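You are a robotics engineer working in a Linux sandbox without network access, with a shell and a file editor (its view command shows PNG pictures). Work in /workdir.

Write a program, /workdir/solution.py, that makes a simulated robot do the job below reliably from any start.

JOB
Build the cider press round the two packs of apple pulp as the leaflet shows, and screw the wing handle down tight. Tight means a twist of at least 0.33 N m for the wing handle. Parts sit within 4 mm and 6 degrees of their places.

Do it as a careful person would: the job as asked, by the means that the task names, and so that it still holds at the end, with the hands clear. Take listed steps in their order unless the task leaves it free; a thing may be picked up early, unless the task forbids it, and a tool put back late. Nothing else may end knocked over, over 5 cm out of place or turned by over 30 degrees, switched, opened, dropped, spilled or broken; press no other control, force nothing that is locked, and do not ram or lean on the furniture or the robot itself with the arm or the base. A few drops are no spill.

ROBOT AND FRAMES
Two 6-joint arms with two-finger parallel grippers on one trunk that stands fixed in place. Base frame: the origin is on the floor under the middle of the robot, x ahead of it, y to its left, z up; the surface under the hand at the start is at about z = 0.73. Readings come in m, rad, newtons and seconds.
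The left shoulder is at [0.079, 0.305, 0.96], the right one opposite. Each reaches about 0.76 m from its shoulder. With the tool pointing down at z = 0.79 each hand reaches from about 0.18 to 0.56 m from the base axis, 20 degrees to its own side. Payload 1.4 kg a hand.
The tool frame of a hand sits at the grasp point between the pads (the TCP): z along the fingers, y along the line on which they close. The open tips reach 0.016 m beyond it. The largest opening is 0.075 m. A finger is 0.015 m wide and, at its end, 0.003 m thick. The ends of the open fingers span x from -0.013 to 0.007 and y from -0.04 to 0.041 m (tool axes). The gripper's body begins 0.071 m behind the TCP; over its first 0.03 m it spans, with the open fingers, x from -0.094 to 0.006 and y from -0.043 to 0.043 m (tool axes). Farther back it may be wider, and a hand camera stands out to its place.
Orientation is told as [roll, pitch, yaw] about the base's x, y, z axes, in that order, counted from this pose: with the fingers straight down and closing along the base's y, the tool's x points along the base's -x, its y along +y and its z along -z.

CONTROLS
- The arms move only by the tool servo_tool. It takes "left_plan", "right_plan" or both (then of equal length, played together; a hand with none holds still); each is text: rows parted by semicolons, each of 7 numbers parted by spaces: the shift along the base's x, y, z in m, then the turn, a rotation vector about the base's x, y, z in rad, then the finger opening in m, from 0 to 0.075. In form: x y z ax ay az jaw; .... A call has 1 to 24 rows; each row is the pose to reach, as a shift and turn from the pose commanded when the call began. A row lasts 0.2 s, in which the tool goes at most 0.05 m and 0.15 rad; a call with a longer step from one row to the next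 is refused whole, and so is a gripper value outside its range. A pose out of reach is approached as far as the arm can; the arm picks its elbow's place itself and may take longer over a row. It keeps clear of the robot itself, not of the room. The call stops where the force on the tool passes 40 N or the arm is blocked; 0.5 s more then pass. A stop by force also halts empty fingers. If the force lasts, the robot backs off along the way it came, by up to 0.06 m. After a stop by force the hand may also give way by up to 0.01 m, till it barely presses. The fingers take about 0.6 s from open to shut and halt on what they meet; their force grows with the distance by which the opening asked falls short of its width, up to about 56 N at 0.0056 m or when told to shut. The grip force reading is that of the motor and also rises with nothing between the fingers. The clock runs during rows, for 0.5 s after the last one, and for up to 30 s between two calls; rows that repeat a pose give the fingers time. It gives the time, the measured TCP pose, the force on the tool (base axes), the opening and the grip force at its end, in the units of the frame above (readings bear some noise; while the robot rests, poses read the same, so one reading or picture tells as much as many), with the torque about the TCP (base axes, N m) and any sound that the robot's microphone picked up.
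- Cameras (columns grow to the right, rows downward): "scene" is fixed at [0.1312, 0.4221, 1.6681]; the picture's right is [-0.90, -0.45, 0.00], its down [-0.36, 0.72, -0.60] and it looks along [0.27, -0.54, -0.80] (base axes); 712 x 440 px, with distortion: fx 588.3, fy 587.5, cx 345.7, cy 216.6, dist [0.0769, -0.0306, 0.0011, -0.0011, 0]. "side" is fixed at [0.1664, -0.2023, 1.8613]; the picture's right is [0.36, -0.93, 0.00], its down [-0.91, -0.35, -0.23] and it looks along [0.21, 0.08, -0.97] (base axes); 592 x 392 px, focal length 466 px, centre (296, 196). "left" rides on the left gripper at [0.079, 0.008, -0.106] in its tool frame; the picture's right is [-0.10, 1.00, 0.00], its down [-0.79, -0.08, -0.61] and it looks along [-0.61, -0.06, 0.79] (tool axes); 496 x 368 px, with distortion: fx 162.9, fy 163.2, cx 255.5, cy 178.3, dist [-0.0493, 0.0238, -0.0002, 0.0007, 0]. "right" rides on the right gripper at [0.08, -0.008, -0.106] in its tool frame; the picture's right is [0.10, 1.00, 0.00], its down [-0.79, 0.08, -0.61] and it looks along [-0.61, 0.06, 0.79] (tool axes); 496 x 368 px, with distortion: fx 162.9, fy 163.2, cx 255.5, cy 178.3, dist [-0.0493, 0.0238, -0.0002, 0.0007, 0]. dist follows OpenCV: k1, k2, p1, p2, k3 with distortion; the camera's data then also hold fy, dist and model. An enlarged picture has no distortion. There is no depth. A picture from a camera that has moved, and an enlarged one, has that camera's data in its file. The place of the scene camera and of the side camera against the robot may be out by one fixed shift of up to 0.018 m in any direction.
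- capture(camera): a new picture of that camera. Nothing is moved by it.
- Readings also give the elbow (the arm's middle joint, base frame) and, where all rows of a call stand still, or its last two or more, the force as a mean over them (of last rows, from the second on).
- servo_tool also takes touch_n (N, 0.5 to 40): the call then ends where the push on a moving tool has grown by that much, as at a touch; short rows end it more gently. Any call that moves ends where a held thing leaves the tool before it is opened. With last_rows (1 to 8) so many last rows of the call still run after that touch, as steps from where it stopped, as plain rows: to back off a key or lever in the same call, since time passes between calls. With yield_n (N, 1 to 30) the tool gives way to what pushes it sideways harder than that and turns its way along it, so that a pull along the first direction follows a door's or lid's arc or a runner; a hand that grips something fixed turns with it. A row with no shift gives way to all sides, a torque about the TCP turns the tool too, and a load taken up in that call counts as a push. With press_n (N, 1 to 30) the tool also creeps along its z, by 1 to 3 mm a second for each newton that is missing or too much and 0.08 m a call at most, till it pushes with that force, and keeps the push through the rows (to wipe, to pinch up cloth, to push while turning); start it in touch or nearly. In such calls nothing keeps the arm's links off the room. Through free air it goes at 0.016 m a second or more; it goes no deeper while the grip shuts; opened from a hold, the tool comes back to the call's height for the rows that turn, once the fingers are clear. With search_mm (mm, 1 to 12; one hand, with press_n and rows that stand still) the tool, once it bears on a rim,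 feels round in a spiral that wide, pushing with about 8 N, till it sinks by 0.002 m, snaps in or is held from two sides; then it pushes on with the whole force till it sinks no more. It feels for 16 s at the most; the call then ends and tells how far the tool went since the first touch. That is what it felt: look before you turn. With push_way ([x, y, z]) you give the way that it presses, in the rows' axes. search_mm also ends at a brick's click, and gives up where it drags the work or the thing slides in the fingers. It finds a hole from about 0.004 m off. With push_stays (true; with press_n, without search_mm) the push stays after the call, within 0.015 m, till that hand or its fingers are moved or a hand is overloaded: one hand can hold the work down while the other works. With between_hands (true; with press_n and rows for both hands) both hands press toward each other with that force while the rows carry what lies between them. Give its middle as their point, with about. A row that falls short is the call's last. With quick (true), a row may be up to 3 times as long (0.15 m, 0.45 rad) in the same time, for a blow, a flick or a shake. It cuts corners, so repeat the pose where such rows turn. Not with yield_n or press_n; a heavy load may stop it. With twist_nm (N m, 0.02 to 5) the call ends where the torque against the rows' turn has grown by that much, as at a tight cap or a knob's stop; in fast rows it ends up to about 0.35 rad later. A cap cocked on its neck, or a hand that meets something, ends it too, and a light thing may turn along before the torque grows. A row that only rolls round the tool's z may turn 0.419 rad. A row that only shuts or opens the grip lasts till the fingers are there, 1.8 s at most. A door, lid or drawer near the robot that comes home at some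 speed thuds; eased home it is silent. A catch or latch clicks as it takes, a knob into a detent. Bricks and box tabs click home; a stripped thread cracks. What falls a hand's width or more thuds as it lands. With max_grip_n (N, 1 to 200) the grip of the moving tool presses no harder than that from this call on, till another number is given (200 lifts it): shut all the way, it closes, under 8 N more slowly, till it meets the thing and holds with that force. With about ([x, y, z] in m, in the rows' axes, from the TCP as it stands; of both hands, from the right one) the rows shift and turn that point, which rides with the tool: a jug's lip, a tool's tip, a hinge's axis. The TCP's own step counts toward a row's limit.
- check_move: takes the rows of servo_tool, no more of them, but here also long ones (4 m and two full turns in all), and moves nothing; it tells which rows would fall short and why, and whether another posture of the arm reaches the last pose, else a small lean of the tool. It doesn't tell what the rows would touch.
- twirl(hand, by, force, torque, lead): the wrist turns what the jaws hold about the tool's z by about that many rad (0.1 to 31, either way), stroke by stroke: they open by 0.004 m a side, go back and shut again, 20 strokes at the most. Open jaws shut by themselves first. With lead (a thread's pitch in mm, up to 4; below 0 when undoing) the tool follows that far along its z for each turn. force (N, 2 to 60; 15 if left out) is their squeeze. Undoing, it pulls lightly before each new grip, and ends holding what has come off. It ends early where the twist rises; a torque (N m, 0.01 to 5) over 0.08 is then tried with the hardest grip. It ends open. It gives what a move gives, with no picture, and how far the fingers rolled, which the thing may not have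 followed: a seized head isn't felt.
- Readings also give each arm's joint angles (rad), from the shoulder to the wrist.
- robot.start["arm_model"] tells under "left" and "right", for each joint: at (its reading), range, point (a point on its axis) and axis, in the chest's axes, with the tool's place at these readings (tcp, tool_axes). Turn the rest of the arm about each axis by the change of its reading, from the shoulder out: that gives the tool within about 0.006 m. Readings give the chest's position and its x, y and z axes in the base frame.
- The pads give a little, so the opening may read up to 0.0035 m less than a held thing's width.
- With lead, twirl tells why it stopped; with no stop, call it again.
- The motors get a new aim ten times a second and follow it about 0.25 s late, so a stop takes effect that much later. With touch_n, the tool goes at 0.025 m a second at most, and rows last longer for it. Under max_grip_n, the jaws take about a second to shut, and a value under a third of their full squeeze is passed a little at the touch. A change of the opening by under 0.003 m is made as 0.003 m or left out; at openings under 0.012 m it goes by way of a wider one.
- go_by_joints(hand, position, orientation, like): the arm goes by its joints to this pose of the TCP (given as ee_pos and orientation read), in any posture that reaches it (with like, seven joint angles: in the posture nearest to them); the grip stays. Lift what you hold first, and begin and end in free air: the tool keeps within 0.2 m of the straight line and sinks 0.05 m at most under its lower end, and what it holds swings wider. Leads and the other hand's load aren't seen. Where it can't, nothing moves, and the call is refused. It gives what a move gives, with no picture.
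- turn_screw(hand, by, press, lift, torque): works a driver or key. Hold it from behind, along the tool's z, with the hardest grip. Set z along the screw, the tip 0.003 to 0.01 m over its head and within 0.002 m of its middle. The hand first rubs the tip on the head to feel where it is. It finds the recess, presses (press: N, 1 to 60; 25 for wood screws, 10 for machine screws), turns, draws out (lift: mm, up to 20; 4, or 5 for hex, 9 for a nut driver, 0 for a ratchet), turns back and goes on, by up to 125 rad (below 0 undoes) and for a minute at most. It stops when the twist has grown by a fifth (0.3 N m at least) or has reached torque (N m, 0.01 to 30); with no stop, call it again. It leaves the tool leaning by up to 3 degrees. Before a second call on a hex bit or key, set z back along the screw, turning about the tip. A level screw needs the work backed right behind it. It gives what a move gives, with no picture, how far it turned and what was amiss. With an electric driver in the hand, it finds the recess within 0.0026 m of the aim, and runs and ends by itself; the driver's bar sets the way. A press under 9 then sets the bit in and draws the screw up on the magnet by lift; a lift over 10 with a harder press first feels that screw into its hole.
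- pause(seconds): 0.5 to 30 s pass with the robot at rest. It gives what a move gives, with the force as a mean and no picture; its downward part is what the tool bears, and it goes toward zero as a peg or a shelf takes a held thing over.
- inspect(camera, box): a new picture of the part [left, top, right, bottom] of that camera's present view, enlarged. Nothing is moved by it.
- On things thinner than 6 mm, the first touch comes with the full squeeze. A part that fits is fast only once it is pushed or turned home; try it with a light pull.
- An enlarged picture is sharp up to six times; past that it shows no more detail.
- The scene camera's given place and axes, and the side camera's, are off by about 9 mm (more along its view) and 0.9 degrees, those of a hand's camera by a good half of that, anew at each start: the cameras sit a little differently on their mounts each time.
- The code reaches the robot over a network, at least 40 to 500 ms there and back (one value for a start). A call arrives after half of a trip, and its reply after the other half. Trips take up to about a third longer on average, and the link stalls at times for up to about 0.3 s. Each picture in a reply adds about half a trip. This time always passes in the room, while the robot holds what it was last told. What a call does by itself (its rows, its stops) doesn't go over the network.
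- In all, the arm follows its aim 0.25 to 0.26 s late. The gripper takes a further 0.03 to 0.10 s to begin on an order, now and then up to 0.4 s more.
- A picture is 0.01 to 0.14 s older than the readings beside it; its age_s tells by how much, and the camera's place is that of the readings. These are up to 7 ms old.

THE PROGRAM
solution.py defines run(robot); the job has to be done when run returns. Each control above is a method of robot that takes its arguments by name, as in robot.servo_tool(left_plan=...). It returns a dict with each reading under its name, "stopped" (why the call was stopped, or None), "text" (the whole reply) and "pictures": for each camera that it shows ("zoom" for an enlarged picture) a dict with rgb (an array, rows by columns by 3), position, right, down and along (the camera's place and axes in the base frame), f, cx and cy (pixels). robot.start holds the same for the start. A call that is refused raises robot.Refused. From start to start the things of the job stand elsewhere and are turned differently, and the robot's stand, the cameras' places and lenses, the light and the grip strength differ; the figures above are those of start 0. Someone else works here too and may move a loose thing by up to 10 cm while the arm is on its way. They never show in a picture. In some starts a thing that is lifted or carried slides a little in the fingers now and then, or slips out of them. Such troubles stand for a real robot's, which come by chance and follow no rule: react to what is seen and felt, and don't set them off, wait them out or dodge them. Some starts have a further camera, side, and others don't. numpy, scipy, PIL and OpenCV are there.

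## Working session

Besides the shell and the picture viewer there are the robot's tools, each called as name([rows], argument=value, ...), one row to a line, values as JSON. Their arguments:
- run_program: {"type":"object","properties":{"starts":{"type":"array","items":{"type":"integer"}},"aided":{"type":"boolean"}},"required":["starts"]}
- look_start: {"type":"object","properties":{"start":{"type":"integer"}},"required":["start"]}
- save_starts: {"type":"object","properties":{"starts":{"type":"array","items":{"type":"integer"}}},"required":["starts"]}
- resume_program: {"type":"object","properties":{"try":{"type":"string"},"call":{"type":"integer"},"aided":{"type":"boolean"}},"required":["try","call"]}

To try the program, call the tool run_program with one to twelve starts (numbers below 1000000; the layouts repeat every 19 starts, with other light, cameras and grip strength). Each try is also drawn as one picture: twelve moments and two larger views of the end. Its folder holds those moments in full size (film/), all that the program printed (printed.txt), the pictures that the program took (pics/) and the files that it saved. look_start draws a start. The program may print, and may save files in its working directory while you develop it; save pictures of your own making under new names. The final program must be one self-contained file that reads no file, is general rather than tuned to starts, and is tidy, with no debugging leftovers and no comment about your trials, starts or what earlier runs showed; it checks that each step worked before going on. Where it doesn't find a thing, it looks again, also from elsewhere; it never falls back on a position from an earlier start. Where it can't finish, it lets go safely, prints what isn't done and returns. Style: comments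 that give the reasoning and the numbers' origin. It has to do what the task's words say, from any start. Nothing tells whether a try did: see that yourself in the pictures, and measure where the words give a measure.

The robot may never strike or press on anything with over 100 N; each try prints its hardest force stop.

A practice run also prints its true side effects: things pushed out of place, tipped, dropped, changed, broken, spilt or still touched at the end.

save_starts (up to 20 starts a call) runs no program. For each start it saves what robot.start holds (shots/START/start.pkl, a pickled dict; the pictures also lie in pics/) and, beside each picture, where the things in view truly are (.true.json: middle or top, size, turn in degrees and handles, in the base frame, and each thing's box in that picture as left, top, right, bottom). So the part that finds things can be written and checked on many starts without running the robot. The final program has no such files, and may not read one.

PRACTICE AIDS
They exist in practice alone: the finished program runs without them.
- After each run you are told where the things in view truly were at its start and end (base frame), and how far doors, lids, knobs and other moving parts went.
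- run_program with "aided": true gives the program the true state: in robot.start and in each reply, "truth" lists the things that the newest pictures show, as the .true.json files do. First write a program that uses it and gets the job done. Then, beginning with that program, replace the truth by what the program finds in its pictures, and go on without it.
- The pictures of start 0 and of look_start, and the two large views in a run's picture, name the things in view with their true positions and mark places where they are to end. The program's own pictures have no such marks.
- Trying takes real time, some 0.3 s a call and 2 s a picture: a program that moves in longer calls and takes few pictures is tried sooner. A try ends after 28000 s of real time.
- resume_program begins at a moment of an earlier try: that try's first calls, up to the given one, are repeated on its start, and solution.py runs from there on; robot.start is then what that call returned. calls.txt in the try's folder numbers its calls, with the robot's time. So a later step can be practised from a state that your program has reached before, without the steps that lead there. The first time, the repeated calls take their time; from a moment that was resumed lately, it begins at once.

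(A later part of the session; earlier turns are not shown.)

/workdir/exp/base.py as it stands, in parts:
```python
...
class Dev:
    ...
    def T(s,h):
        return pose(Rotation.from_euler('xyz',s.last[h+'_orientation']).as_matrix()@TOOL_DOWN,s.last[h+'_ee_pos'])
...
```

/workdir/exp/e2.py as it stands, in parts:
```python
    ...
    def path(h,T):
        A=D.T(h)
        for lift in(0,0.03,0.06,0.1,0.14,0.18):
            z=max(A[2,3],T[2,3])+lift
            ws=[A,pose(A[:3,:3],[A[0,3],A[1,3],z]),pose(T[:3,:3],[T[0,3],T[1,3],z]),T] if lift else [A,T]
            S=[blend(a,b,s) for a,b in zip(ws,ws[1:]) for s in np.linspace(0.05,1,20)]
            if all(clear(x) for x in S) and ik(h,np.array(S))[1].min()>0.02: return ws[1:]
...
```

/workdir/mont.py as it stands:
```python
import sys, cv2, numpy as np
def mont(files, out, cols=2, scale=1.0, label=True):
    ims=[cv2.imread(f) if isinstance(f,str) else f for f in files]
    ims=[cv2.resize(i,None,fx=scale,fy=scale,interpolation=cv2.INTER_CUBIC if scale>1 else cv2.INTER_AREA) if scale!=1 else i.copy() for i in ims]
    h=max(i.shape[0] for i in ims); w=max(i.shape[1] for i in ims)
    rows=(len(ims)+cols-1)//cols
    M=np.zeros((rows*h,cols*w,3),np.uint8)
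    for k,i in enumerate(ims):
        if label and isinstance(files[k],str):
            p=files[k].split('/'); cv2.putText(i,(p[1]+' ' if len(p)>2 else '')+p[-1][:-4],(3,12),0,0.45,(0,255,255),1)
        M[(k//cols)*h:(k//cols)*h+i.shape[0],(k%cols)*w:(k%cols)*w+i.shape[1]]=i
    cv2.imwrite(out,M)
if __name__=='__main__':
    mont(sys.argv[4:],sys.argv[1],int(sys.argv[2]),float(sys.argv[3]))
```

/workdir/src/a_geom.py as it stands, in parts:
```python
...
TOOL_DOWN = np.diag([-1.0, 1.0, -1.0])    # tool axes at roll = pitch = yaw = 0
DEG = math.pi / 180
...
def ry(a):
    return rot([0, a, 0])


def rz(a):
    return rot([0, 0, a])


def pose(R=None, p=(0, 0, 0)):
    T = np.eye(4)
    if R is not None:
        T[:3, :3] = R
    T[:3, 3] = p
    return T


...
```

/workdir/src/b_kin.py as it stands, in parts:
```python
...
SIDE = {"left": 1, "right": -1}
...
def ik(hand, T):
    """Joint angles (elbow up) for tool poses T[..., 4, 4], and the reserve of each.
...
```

View /tmp/a.png

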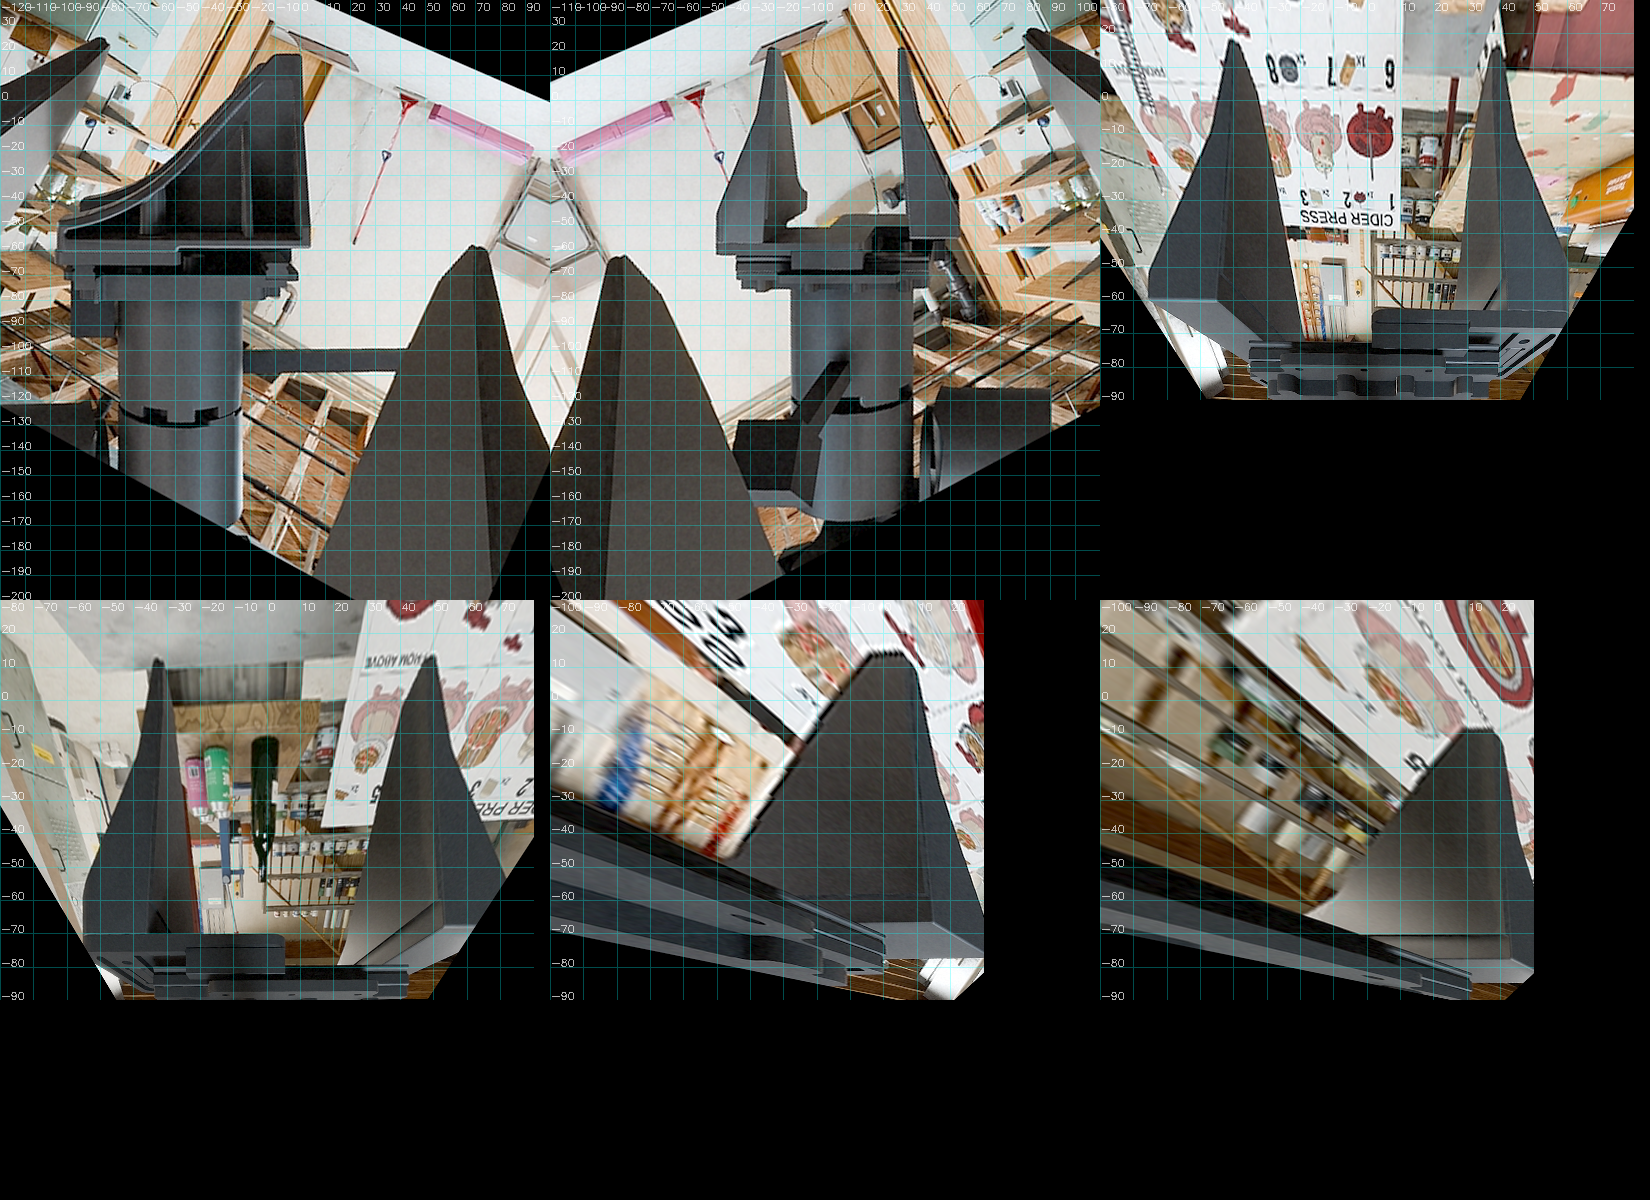

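```bash
cd /workdir
cat >> devlib.py <<'EOF'
def truth(s):
    d={}
    for f in glob.glob(f'/workdir/shots/{s}/pics/*.true.json'):
        for t in json.load(open(f))['things']: d[(t['name'],tuple(t['centre']))]=t
    return list(d.values())
def true_pan(s):
    t=[t for t in truth(s) if 'pan' in t['name']][0]; a=(t['yaw']+90)*DEG
    return pose(rz(a),[*t['centre'][:2],0.73])@pose(None,[0.0125,0,0])
EOF
cat > /tmp/r1.py <<'EOF'
import sys; sys.path.insert(0,'/workdir')
from devlib import *
ths=np.arange(-70,71,5)
def grips(kind):
    return np.array([[pose(rz(f*np.pi+(np.pi/2 if kind=='B' else 0))@ry(-t*DEG)@TOOL_DOWN,[0,0,0.108]) for t in ths] for f in(0,1)])
def ok(h,T,kind,up):
    G=T@grips(kind); G2=G.copy(); G2[...,2,3]+=up
    return (np.minimum(ik(h,G)[1],ik(h,G2)[1])>0.08)
def rng(m):
    out=[]
    for f in(0,1):
        t=ths[m[f]]
        if len(t): out.append('%d..%d'%(t.min(),t.max()))
    return '|'.join(out) or '-'
for s in (10,0,11,2,1,18,6):
    P=true_pan(s); st=sorted([t for t in truth(s) if 'stave' in t['name']],key=lambda t:t['centre'][0]); print('== ',s,P[:2,3])
    for h in SIDE:
        for kind in 'AB':
            print(h[0],kind,'rack',[rng(ok(h,pose(rz((t['yaw']+90)*DEG),[*t['centre'][:2],0.739]),kind,0.04)) for t in st[::2]+st[-1:]])
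    for h in SIDE:
        for kind in 'AB':
            print(h[0],kind,'pan',[rng(ok(h,P@pose(rz((k+.5)*np.pi/4))@pose(None,[0.0615,0,0.025]),kind,0.035)) for k in range(8)])
EOF
python3 /tmp/r1.py | tr -d "'"
```

```text
==  10 [ 0.5465 -0.2508]
l A rack [-5..70, 10..70, 20..70, 35..70, 40..70]
l B rack [-70..15|-15..70, -70..10|0..70, -70..-20|40..70, -, -]
r A rack [45..70, 55..70, 70..70, -, 60..70]
r B rack [45..70, 60..70, -, -, -]
l A pan [-, -, 55..70, 60..70, -, -, -, -]
l B pan [-, 70..70, -, -, 70..70, -, -, -]
r A pan [25..70, 25..70, -65..15|0..65, 0..70, 0..70, -70..10|0..70, 20..70|-70..-5, 25..70]
r B pan [-, 20..70, 10..70, -70..-10|-5..70, -15..70|-70..15, 5..70, 15..70, 40..70|-70..-20]
==  0 [ 0.5314 -0.2267]
l A rack [5..70, 20..70, 30..70, 40..70, 35..70]
l B rack [-60..-15|5..70, -65..-5|25..70, -70..-35|55..70, -, -]
r A rack [20..70, 30..70, 40..70, 50..70, -]
r B rack [20..70, 35..70, 50..70, -, -]
l A pan [-, -, 50..70, 55..70, -, -, -, -]
l B pan [70..70, 60..70, -, -, 60..70, -, -, -]
r A pan [20..70, 20..70|-55..-20, -70..20|-10..70, -5..70, 0..70, -70..15|-5..70, 15..70|-70..0, 20..70]
r B pan [-70..-30|50..70, 15..70, 5..70, -70..-5|-10..70, -15..70|-70..15, 5..70, 15..70, 35..70|-70..-15]
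==  11 [ 0.5444 -0.0243]
l A rack [-5..70, 5..70, 15..70, 30..70, 30..70]
l B rack [-50..55|-60..45, -35..50|-50..35, -, -, -]
r A rack [-, -, -, -, -]
r B rack [-, -, -, -, -]
l A pan [65..70, -, 20..70, 20..70, -70..-50|65..70, -, 50..70, 45..70]
l B pan [45..70, 30..70, -65..-10|30..70, 35..70|-70..-10, 30..70, 40..70, -, -]
r A pan [40..70, 45..70, -, 20..70, 15..70, 20..70, -, 45..70]
r B pan [-, 50..70, 30..70, 20..70, -, 20..70, 30..70, 50..70]
==  2 [ 0.5085 -0.1331]
l A rack [-5..70, 0..70, 15..70, 25..70, 30..70]
l B rack [-70..30|-35..70, -70..25|-20..70, -55..-5|20..55, -, -]
r A rack [-, -, -, -, -]
r B rack [65..70, -, -, -, -]
l A pan [-, -, 35..70, 30..70, -, -, 60..70, 60..70]
l B pan [55..70, 40..70, -40..-30|45..70, -, 40..70, 50..70, -, -]
r A pan [25..70, 20..70, 5..60|-65..5, -5..70, 0..70, -5..70, -5..40|-40..15, 20..70]
r B pan [-, 25..70, 10..70, 0..70, -60..45|-45..55, 0..70, 10..70, 20..70]
==  1 [ 0.4343 -0.0048]
l A rack [-15..70, -5..70, 5..70, 15..70, 15..70]
l B rack [-70..35|-50..60, -70..40|-40..60, -60..30|-25..60, -, -]
r A rack [-, -, -, -, -]
r B rack [50..70, 60..70, -, -, -]
l A pan [20..70|-70..0, -70..15|-5..70, 0..70, 0..70, -70..15|-5..70, 20..70|-45..-25, 25..70, 25..70]
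l B pan [15..70, 5..70, -70..15|-15..70, -10..70|-70..-5, 5..70, 20..70, 65..70|-70..-45, -70..-20|40..70]
r A pan [25..70, 20..70, 10..70|-70..5, -60..-20|-5..70, 0..70, -5..70, -20..35|-30..25, 20..70]
r B pan [-, 25..70, 10..70, 0..70, -65..40|-35..60, -5..70, 10..70, 20..70]
==  18 [0.5415 0.0672]
l A rack [-5..70, 5..70, 15..70, 30..70, 25..70]
l B rack [-35..70|-70..30, -15..70|-70..25, 30..55|-55..-10, -, -]
r A rack [-, -, -, -, -]
r B rack [-, -, -, -, -]
l A pan [40..70, -, 10..70, 10..70, 15..70, -, 35..70, 35..70]
l B pan [40..70, 20..70, 10..70, -10..45|-45..20, 15..70, 25..70, 45..70, -]
r A pan [55..70, 55..70, -, -65..-40|60..70, 25..70, 30..70, -, 70..70]
r B pan [-, -, 45..70, 35..70, -, 35..70, 35..70, 55..70]
==  6 [0.5475 0.2038]
l A rack [0..70, 15..70, 25..70, 35..70, 30..70]
l B rack [-5..70|-70..-5, 15..70|-70..5, 45..70|-70..-25, -, -]
r A rack [-, -, -, -, -]
r B rack [-, -, -, -, -]
l A pan [25..70, 25..70|-70..-10, -70..5|0..70, 0..70, 0..70, -40..5|10..35, 25..70, 25..70]
l B pan [-60..-20|40..70, 15..70, 5..70, -70..25|-15..70, 0..70, 10..70, 25..70, -]
r A pan [-, -, -, -, 50..70, 50..70, -, -]
r B pan [-, -, -, 55..70, -, -, 55..70, -]
```

```bash
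cd /workdir; ls; ls src exp runs
```

```text
devlib.py
exp
mont.py
pics
runs
shots
solution.py
src
start0
tr.py
exp:
base.py
e1.py
e2.py
e3.py

runs:
002_start0
004_start2
005_start2
006_start18

src:
a_geom.py
b_kin.py
c_shape.py
d_view.py
```

```bash
cd /workdir; cat src/a_geom.py src/b_kin.py src/c_shape.py src/d_view.py
```

```text
import math
import time

import cv2
import numpy as np
from scipy.spatial.transform import Rotation

UP = np.array([0.0, 0.0, 1.0])
TOOL_DOWN = np.diag([-1.0, 1.0, -1.0])    # tool axes at roll = pitch = yaw = 0
DEG = math.pi / 180


def rot(v):
    """Rotation matrix of a rotation vector."""
    return cv2.Rodrigues(np.asarray(v, float).reshape(3, 1))[0]


def rotvec(R):
    return Rotation.from_matrix(R).as_rotvec()


def rx(a):
    return rot([a, 0, 0])


def ry(a):
    return rot([0, a, 0])


def rz(a):
    return rot([0, 0, a])


def pose(R=None, p=(0, 0, 0)):
    T = np.eye(4)
    if R is not None:
        T[:3, :3] = R
    T[:3, 3] = p
    return T


def inv(T):
    return pose(T[:3, :3].T, -T[:3, :3].T @ T[:3, 3])


def apply(T, pts):
    return np.asarray(pts, float) @ T[:3, :3].T + T[:3, 3]


def shifted(T, d):
    return pose(T[:3, :3], T[:3, 3] + np.asarray(d, float))


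def turned(T, v, about):
    """T turned by the rotation vector v (outer axes) about the point `about`."""
    R = rot(v)
    return pose(R @ T[:3, :3], R @ (T[:3, 3] - about) + about)


def blend(A, B, s):
    v = rotvec(B[:3, :3] @ A[:3, :3].T)
    return pose(rot(v * s) @ A[:3, :3], A[:3, 3] + s * (B[:3, 3] - A[:3, 3]))


def gap(A, B):
    """Shift and turn (outer axes) that lead from pose A to pose B."""
    return B[:3, 3] - A[:3, 3], rotvec(B[:3, :3] @ A[:3, :3].T)


def unit(v):
    v = np.asarray(v, float)
    return v / (np.linalg.norm(v) + 1e-12)


def norm(v):
    return float(np.linalg.norm(v))


def wrap(a, period=2 * math.pi):
    return (a + period / 2) % period - period / 2


def yaw_of(T):
    return math.atan2(T[1, 0] - T[0, 1], T[0, 0] + T[1, 1])


def tilt_of(T):
    return math.acos(min(1.0, max(-1.0, T[2, 2])))


# ---------------------------------------------------------------- kinematics
# Link lengths from robot.start["arm_model"], turned back to the posture with an
# upright upper arm and the tool straight down. Joint angles are counted from
# that posture and have the same sense on both arms: swivel, shoulder, elbow,
# wrist pitch, wrist yaw, roll.
SWIVEL_X, SWIVEL_Y, SHOULDER_OUT, SHOULDER_Z = 0.06, 0.3, 0.02, 0.96
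UPPER, FORE, FORE_UP = 0.264, 0.245, 0.06
WRIST, TOOL_LEN, TOOL_OFF = 0.074, 0.1663, 0.044
FORE_LEN, FORE_ANGLE = math.hypot(FORE, FORE_UP), math.atan2(FORE_UP, FORE)
Q_LOW = np.array([-2.58, -1.535, -1.32, -3.106, -1.535, -2.059])
Q_HIGH = np.array([2.58, 2.059, 1.483, -0.035, 1.535, 2.059])
SIDE = {"left": 1, "right": -1}


def joints_of(hand, reading):
    s, h = SIDE[hand], math.pi / 2
    a = reading
    return np.array([-s * a[0], a[1], a[3] - h, a[4] - h, s * (a[5] - h), s * a[6]])


def chain(hand, q):
    """Tool pose, and a point on and the direction of each joint's axis."""
    p = np.array([SWIVEL_X, SIDE[hand] * SWIVEL_Y, SHOULDER_Z])
    R = np.eye(3)
    points, axes = [], []
    links = ((2, (SHOULDER_OUT, 0, 0)), (1, (0, 0, UPPER)), (1, (FORE, 0, FORE_UP)),
             (1, (0, 0, -WRIST)), (0, (0, 0, 0)), (2, (-TOOL_OFF, 0, -TOOL_LEN)))
    for angle, (k, link) in zip(q, links):
        points.append(p)
        axes.append(R[:, k])
        R = R @ rot(np.eye(3)[k] * angle)
        p = p + R @ link
    return pose(R @ TOOL_DOWN, p), np.array(points), np.array(axes)


def fk(hand, q):
    return chain(hand, q)[0]


def ik(hand, T):
    """Joint angles (elbow up) for tool poses T[..., 4, 4], and the reserve of each.

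    The reserve is the smallest distance to a joint's limit or to the stretched
    elbow, in rad; it is negative for a pose out of reach.
    """
    x, z, p = T[..., :3, 0], T[..., :3, 2], T[..., :3, 3]
    w = p - TOOL_OFF * x - TOOL_LEN * z
    dx, dy = w[..., 0] - SWIVEL_X, w[..., 1] - SIDE[hand] * SWIVEL_Y
    swivel = np.arctan2(dy, dx)
    c, s = np.cos(swivel), np.sin(swivel)
    zu, zv = c * z[..., 0] + s * z[..., 1], c * z[..., 1] - s * z[..., 0]
    pitch = np.arctan2(-zu, -z[..., 2])
    yaw = np.arcsin(np.clip(zv, -1, 1))
    u = np.hypot(dx, dy) - SHOULDER_OUT + WRIST * np.sin(pitch)
    h = w[..., 2] - SHOULDER_Z + WRIST * np.cos(pitch)
    span = np.hypot(u, h)
    bend = np.arccos(np.clip((span ** 2 - UPPER ** 2 - FORE_LEN ** 2) / (2 * UPPER * FORE_LEN), -1, 1))
    shoulder = np.arctan2(u, h) - np.arctan2(FORE_LEN * np.sin(bend), UPPER + FORE_LEN * np.cos(bend))
    elbow = bend - (math.pi / 2 - FORE_ANGLE)
    xu, xv = c * x[..., 0] + s * x[..., 1], c * x[..., 1] - s * x[..., 0]
    ahead = np.cos(pitch) * xu - np.sin(pitch) * x[..., 2]
    above = np.sin(pitch) * xu + np.cos(pitch) * x[..., 2]
    roll = np.arctan2(-(np.cos(yaw) * xv + np.sin(yaw) * above), -ahead)
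    q = np.stack([swivel, shoulder, elbow, pitch - shoulder - elbow, yaw, roll], -1)
    reserve = np.minimum(q - Q_LOW, Q_HIGH - q).min(-1)
    reserve = np.minimum(reserve, bend - 0.25 - 10 * np.maximum(span - UPPER - FORE_LEN, 0))
    return q, reserve


# -------------------------------------------------------------------- shapes
class Convex:
    """The points with normals @ x <= offsets, and within `radius` of an upright axis if given."""

    def __init__(self, normals, offsets, radius=None, centre=(0, 0)):
        self.normals, self.offsets = np.array(normals, float), np.array(offsets, float)
        self.radius, self.centre = radius, np.array(centre, float)

    def span(self, origin, rays):
        """Where the rays origin + t * rays go in and come out."""
        along = rays @ self.normals.T
        along = np.where(np.abs(along) < 1e-12, 1e-12, along)
        t = (self.offsets - self.normals @ origin) / along
        enter, leave = np.where(along < 0, t, -1e9).max(1), np.where(along > 0, t, 1e9).min(1)
        if self.radius:
            o, d = origin[:2] - self.centre, rays[:, :2]
            a, b = (d * d).sum(1) + 1e-15, d @ o
            root = np.sqrt(np.maximum(b * b - a * (o @ o - self.radius ** 2), 0))
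            enter, leave = np.maximum(enter, (-b - root) / a), np.minimum(leave, (-b + root) / a)
        return enter, leave

    def distance(self, pts):
        """Signed distance of points, a lower bound near the corners."""
        d = (pts @ self.normals.T - self.offsets).max(-1)
        if self.radius:
            d = np.maximum(d, np.linalg.norm(pts[..., :2] - self.centre, axis=-1) - self.radius)
        return d


def slab(z0, z1, radius=None, centre=(0, 0)):
    return Convex([-UP, UP], [-z0, z1], radius, centre)


def oblong(x0, x1, y0, y1, yaw=0.0):
    return np.array([[x0, y0], [x1, y0], [x1, y1], [x0, y1]]) @ rz(yaw)[:2, :2].T


def bow(radius, flat, z, facets):
    """Corners of the part of a circle beyond x = flat."""
    a = np.linspace(-1, 1, facets + 1) * math.acos(flat / radius)
    return np.c_[radius * np.cos(a), radius * np.sin(a), np.full(len(a), z)]


class Shape:
    """A part as solids (each less an optional hollow) and as samples of its edges.

    An edge sample is a row of: point, tangent, the normals of its two faces,
    the radius to which the edge is rounded, a number that its edge shares, and
    whether it is too soft to show other than as a contour.
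    """

    def __init__(self, step=0.002):
        self.step = step
        self.solids, self.barrels, self.edges = [], [], np.zeros((0, 15))

    def add_edge(self, pts, tangent, n1, n2, bevel, soft=False):
        rows = np.zeros((len(pts), 15))
        rows[:, 0:3], rows[:, 3:6], rows[:, 6:9], rows[:, 9:12] = pts, tangent, n1, n2
        rows[:, 12:] = bevel, len(self.edges), soft
        self.edges = np.vstack([self.edges, rows])

    def line(self, a, b, n1, n2, bevel=0.0, soft=False):
        a, b = np.array(a, float), np.array(b, float)
        n = max(1, int(norm(b - a) / self.step + 0.137))
        self.add_edge(a + np.outer((np.arange(n) + 0.5) / n, b - a), unit(b - a), n1, n2, bevel, soft)

    def arc(self, radius, z, face, side=1, bevel=0.0, centre=(0, 0)):
        n = max(16, int(2 * math.pi * radius / self.step + 0.137))
        a = 2 * math.pi * (np.arange(n) + 0.5) / n
        out = np.c_[np.cos(a), np.sin(a), np.zeros(n)]
        self.add_edge(radius * out + [*centre, z], np.cross(UP, out), side * out, face * UP, bevel)

    def walls(self, outline, z0, z1, bevel=0.0, side=1, edges="tbv"):
        """Top, bottom and vertical edges of an upright prism; returns the prism."""
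        pts = np.c_[outline, np.zeros(len(outline))]
        normals = [unit(np.cross(b - a, UP)) for a, b in zip(pts, np.roll(pts, -1, 0))]
        for k, (a, b) in enumerate(zip(pts, np.roll(pts, -1, 0))):
            n, before = side * normals[k], side * normals[k - 1]
            if "t" in edges:
                self.line(a + z1 * UP, b + z1 * UP, n, UP, bevel)
            if "b" in edges:
                self.line(a + z0 * UP, b + z0 * UP, n, -UP, bevel)
            if "v" in edges:
                self.line(a + z0 * UP, a + z1 * UP, n, before, bevel)
        return Convex(normals + [-UP, UP], [n @ a for n, a in zip(normals, pts)] + [-z0, z1])

    def prism(self, outline, z0, z1, bevel=0.0, edges="tbv", hollow=None):
        self.solids.append((self.walls(outline, z0, z1, bevel, 1, edges), hollow))

    def bore(self, radius, z0, z1, bevel=0.0, edges="tb"):
        for key, z, face in (("t", z1, 1), ("b", z0, -1)):
            if key in edges:
                self.arc(radius, z, face, -1, bevel)
        return slab(z0 - 1e-4, z1 + 1e-4, radius)

    def cylinder(self, radius, z0, z1, bevel=0.0, edges="tbv", hollow=None, centre=(0, 0)):
        for key, z, face in (("t", z1, 1), ("b", z0, -1)):
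            if key in edges:
                self.arc(radius, z, face, 1, bevel, centre)
        if "v" in edges:
            self.barrels.append((radius, z0 + bevel, z1 - bevel, centre))
        self.solids.append((slab(z0, z1, radius, centre), hollow))

    def loft(self, rings, bevel=0.0, crease=0.8):
        """A convex body through rings of corners (anticlockwise about the way they are stacked).

        Edges whose faces meet at less than `crease` rad count only as contours.
        """
        rings = np.array(rings, float)
        after = np.roll(rings, -1, 1)
        sides = np.cross(after[1:] - rings[:-1], rings[1:] - after[:-1])
        sides /= np.linalg.norm(sides, axis=2, keepdims=True)
        ends = [sign * unit(np.cross(rings[k], after[k]).sum(0)) for sign, k in ((-1, 0), (1, -1))]
        for i, j in np.ndindex(rings.shape[:2]):
            below = sides[i - 1, j] if i else ends[0]
            above = sides[i, j] if i < len(sides) else ends[1]
            edges = [(after[i, j], below, above)]
            if i < len(sides):
                edges.append((rings[i + 1, j], sides[i, j], sides[i, j - 1]))
            for end, n1, n2 in edges:
                self.line(rings[i, j], end, n1, n2, bevel, n1 @ n2 > math.cos(crease))
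        normals = np.vstack([sides.reshape(-1, 3), ends])
        self.solids.append((Convex(normals, (rings.reshape(-1, 3) @ normals.T).max(0) - 1e-4), None))

    def outline(self, eye):
        """The edge samples that face the eye: points, tangents, edge numbers and which are contours."""
        e = self.edges
        ray = e[:, :3] - eye
        front1, front2 = (ray * e[:, 6:9]).sum(1) < 0, (ray * e[:, 9:12]).sum(1) < 0
        contour = front1 != front2
        # A rounded edge shows its contour, or its highlight, a little inside the sharp corner.
        middle = e[:, 6:9] + e[:, 9:12]
        out = np.where(contour[:, None], np.cross(ray, e[:, 3:6]), middle)
        out *= (np.where((out * middle).sum(1) < 0, -1, 1) / (np.linalg.norm(out, axis=1) + 1e-12))[:, None]
        inset = middle / np.maximum(1 + (e[:, 6:9] * e[:, 9:12]).sum(1), 0.3)[:, None]
        seen = contour | (front1 & (e[:, 14] == 0))
        parts = [np.c_[e[:, :3] + e[:, 12:13] * (out - inset), e[:, 3:6], e[:, 13], contour][seen]]
        for k, (radius, z0, z1, centre) in enumerate(self.barrels):
            to_eye = eye[:2] - centre
            n = max(1, int((z1 - z0) / self.step + 0.137))
            for side in (-1, 1):
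                a = math.atan2(to_eye[1], to_eye[0]) + side * math.acos(min(1, radius / (norm(to_eye) + 1e-9)))
                x, y = centre[0] + radius * math.cos(a), centre[1] + radius * math.sin(a)
                rows = np.tile([x, y, 0, 0, 0, 1, -2 - 2 * k - (side > 0), 1.0], (n, 1))
                rows[:, 2] = z0 + (z1 - z0) * (np.arange(n) + 0.5) / n
                parts.append(rows)
        rows = np.vstack(parts)
        return rows[:, :3], rows[:, 3:6], rows[:, 6], rows[:, 7] > 0

    def depth(self, origin, rays, graze=0.0):
        """First t at which each ray is inside the part for longer than `graze`."""
        first = np.full(len(rays), 1e9)
        for solid, hollow in self.solids:
            enter, leave = solid.span(origin, rays)
            enter = np.maximum(enter, 0)
            if hollow is not None:
                h0, h1 = hollow.span(origin, rays)
                enter = np.where((h0 <= enter + graze) & (h1 > enter), h1, enter)
            first = np.where(leave - enter > graze, np.minimum(first, enter), first)
        return first

    def distance(self, pts):
        d = np.full(pts.shape[:-1], 1e9)
        for solid, hollow in self.solids:
            ds = solid.distance(pts)
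            d = np.minimum(d, ds if hollow is None else np.maximum(ds, -hollow.distance(pts)))
        return d


# ------------------------------------------------------------------ pictures
class View:
    """One picture with its lens, and the edge measures taken from it."""

    def __init__(self, picture):
        self.rgb = np.ascontiguousarray(picture["rgb"])
        self.height, self.width = self.rgb.shape[:2]
        self.focal = np.array([picture["f"], picture.get("fy", picture["f"])], float)
        self.centre = np.array([picture["cx"], picture["cy"]], float)
        self.dist = np.array(picture.get("dist", np.zeros(5)), float)
        u, _, vt = np.linalg.svd(np.c_[picture["right"], picture["down"], picture["along"]])
        self.given = pose(u @ vt, picture["position"])
        # Brightness and two colour differences, the latter stressed: shading and
        # wood grain change mostly the brightness.
        c = self.rgb.astype(np.float32)
        c = np.log(cv2.GaussianBlur(c, (0, 0), 0.7) + 60) * 1.35
        r, g, b = c[..., 0], c[..., 1], c[..., 2]
        self.colour = np.dstack([(r + g + b) / 3, 1.2 * (r - g), 1.2 * (g - b)])
        self.fields = {}

    def project(self, pts):
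        """Pixels of points given in the camera's frame."""
        z = np.maximum(pts[..., 2], 1e-3)
        x, y = np.clip(pts[..., 0] / z, -4, 4), np.clip(pts[..., 1] / z, -4, 4)
        if self.dist.any():
            k1, k2, p1, p2, k3 = self.dist
            r2 = x * x + y * y
            tame = np.minimum(r2, 1.2 * ((self.centre / self.focal) ** 2).sum())
            g = 1 + tame * (k1 + tame * (k2 + tame * k3))
            x, y = x * g + 2 * p1 * x * y + p2 * (r2 + 2 * x * x), y * g + p1 * (r2 + 2 * y * y) + 2 * p2 * x * y
        return np.stack([x, y], -1) * self.focal + self.centre - 0.5

    def rays(self, pixels):
        """Directions in the camera's frame (z = 1) of pixels."""
        K = np.array([[self.focal[0], 0, self.centre[0] - 0.5], [0, self.focal[1], self.centre[1] - 0.5], [0, 0, 1]])
        xy = cv2.undistortPoints(np.asarray(pixels, float).reshape(-1, 1, 2), K, self.dist).reshape(-1, 2)
        return np.c_[xy, np.ones(len(xy))]

    def inside(self, px, margin=3):
        return ((px[..., 0] > margin) & (px[..., 0] < self.width - 1 - margin)
                & (px[..., 1] > margin) & (px[..., 1] < self.height - 1 - margin))

    def field(self, blur):
        """Edge direction as a doubled-angle vector, near 1 long on clear edges; clutter averages out."""
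        if blur not in self.fields:
            if blur:
                self.fields[blur] = cv2.GaussianBlur(self.field(0), (0, 0), blur) * math.sqrt(1 + blur ** 2 / 2)
            else:
                gx, gy = (cv2.Sobel(self.colour, cv2.CV_32F, *d, scale=1 / 8) for d in ((1, 0), (0, 1)))
                xx, xy, yy = (gx * gx).sum(2), (gx * gy).sum(2), (gy * gy).sum(2)
                level = xx + yy + 1.5 * cv2.GaussianBlur(xx + yy, (0, 0), 3) + 0.015 ** 2
                self.fields[0] = np.dstack([xx - yy, 2 * xy]) / level[..., None]
        return self.fields[blur]

    def edge_score(self, px, normals, blur):
        """How well the picture's edges at px[hypothesis, sample] run along the model's."""
        px = px.astype(np.float32)
        out = []
        for k in range(0, len(px), 20000):
            out.append(cv2.remap(self.field(blur), px[k:k + 20000], None, cv2.INTER_LINEAR))
        f = np.concatenate(out)
        nx, ny = normals[..., 0], normals[..., 1]
        return f[..., 0] * (nx * nx - ny * ny) + f[..., 1] * 2 * nx * ny

    def edges_near(self, px, normals, reach):
        """Offsets (px) and strengths (0..1) of the picture's edges along each normal."""
        steps = np.arange(-reach - 2, reach + 3, dtype=np.float32)
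        line = px[:, None] + steps[None, :, None] * normals[:, None]
        tangent = (normals[:, ::-1] * [-1, 1])[:, None]
        profile = sum(cv2.remap(self.colour, (line + t * tangent).astype(np.float32), None, cv2.INTER_LINEAR,
                                borderMode=cv2.BORDER_REPLICATE) for t in (-3, -1.5, 0, 1.5, 3)) / 5
        slope = np.linalg.norm(profile[:, 2:] - profile[:, :-2], axis=2) / 2
        before, here, after = slope[:, :-2], slope[:, 1:-1], slope[:, 2:]
        peak = (here > before) & (here >= after)
        offset = steps[2:-2] + np.clip(0.5 * (after - before) / (2 * here - before - after + 1e-9), -0.5, 0.5)
        return offset, peak * here ** 2 / (here ** 2 + 0.025 ** 2 + 0.15 * slope.max(1, keepdims=True) ** 2)
```

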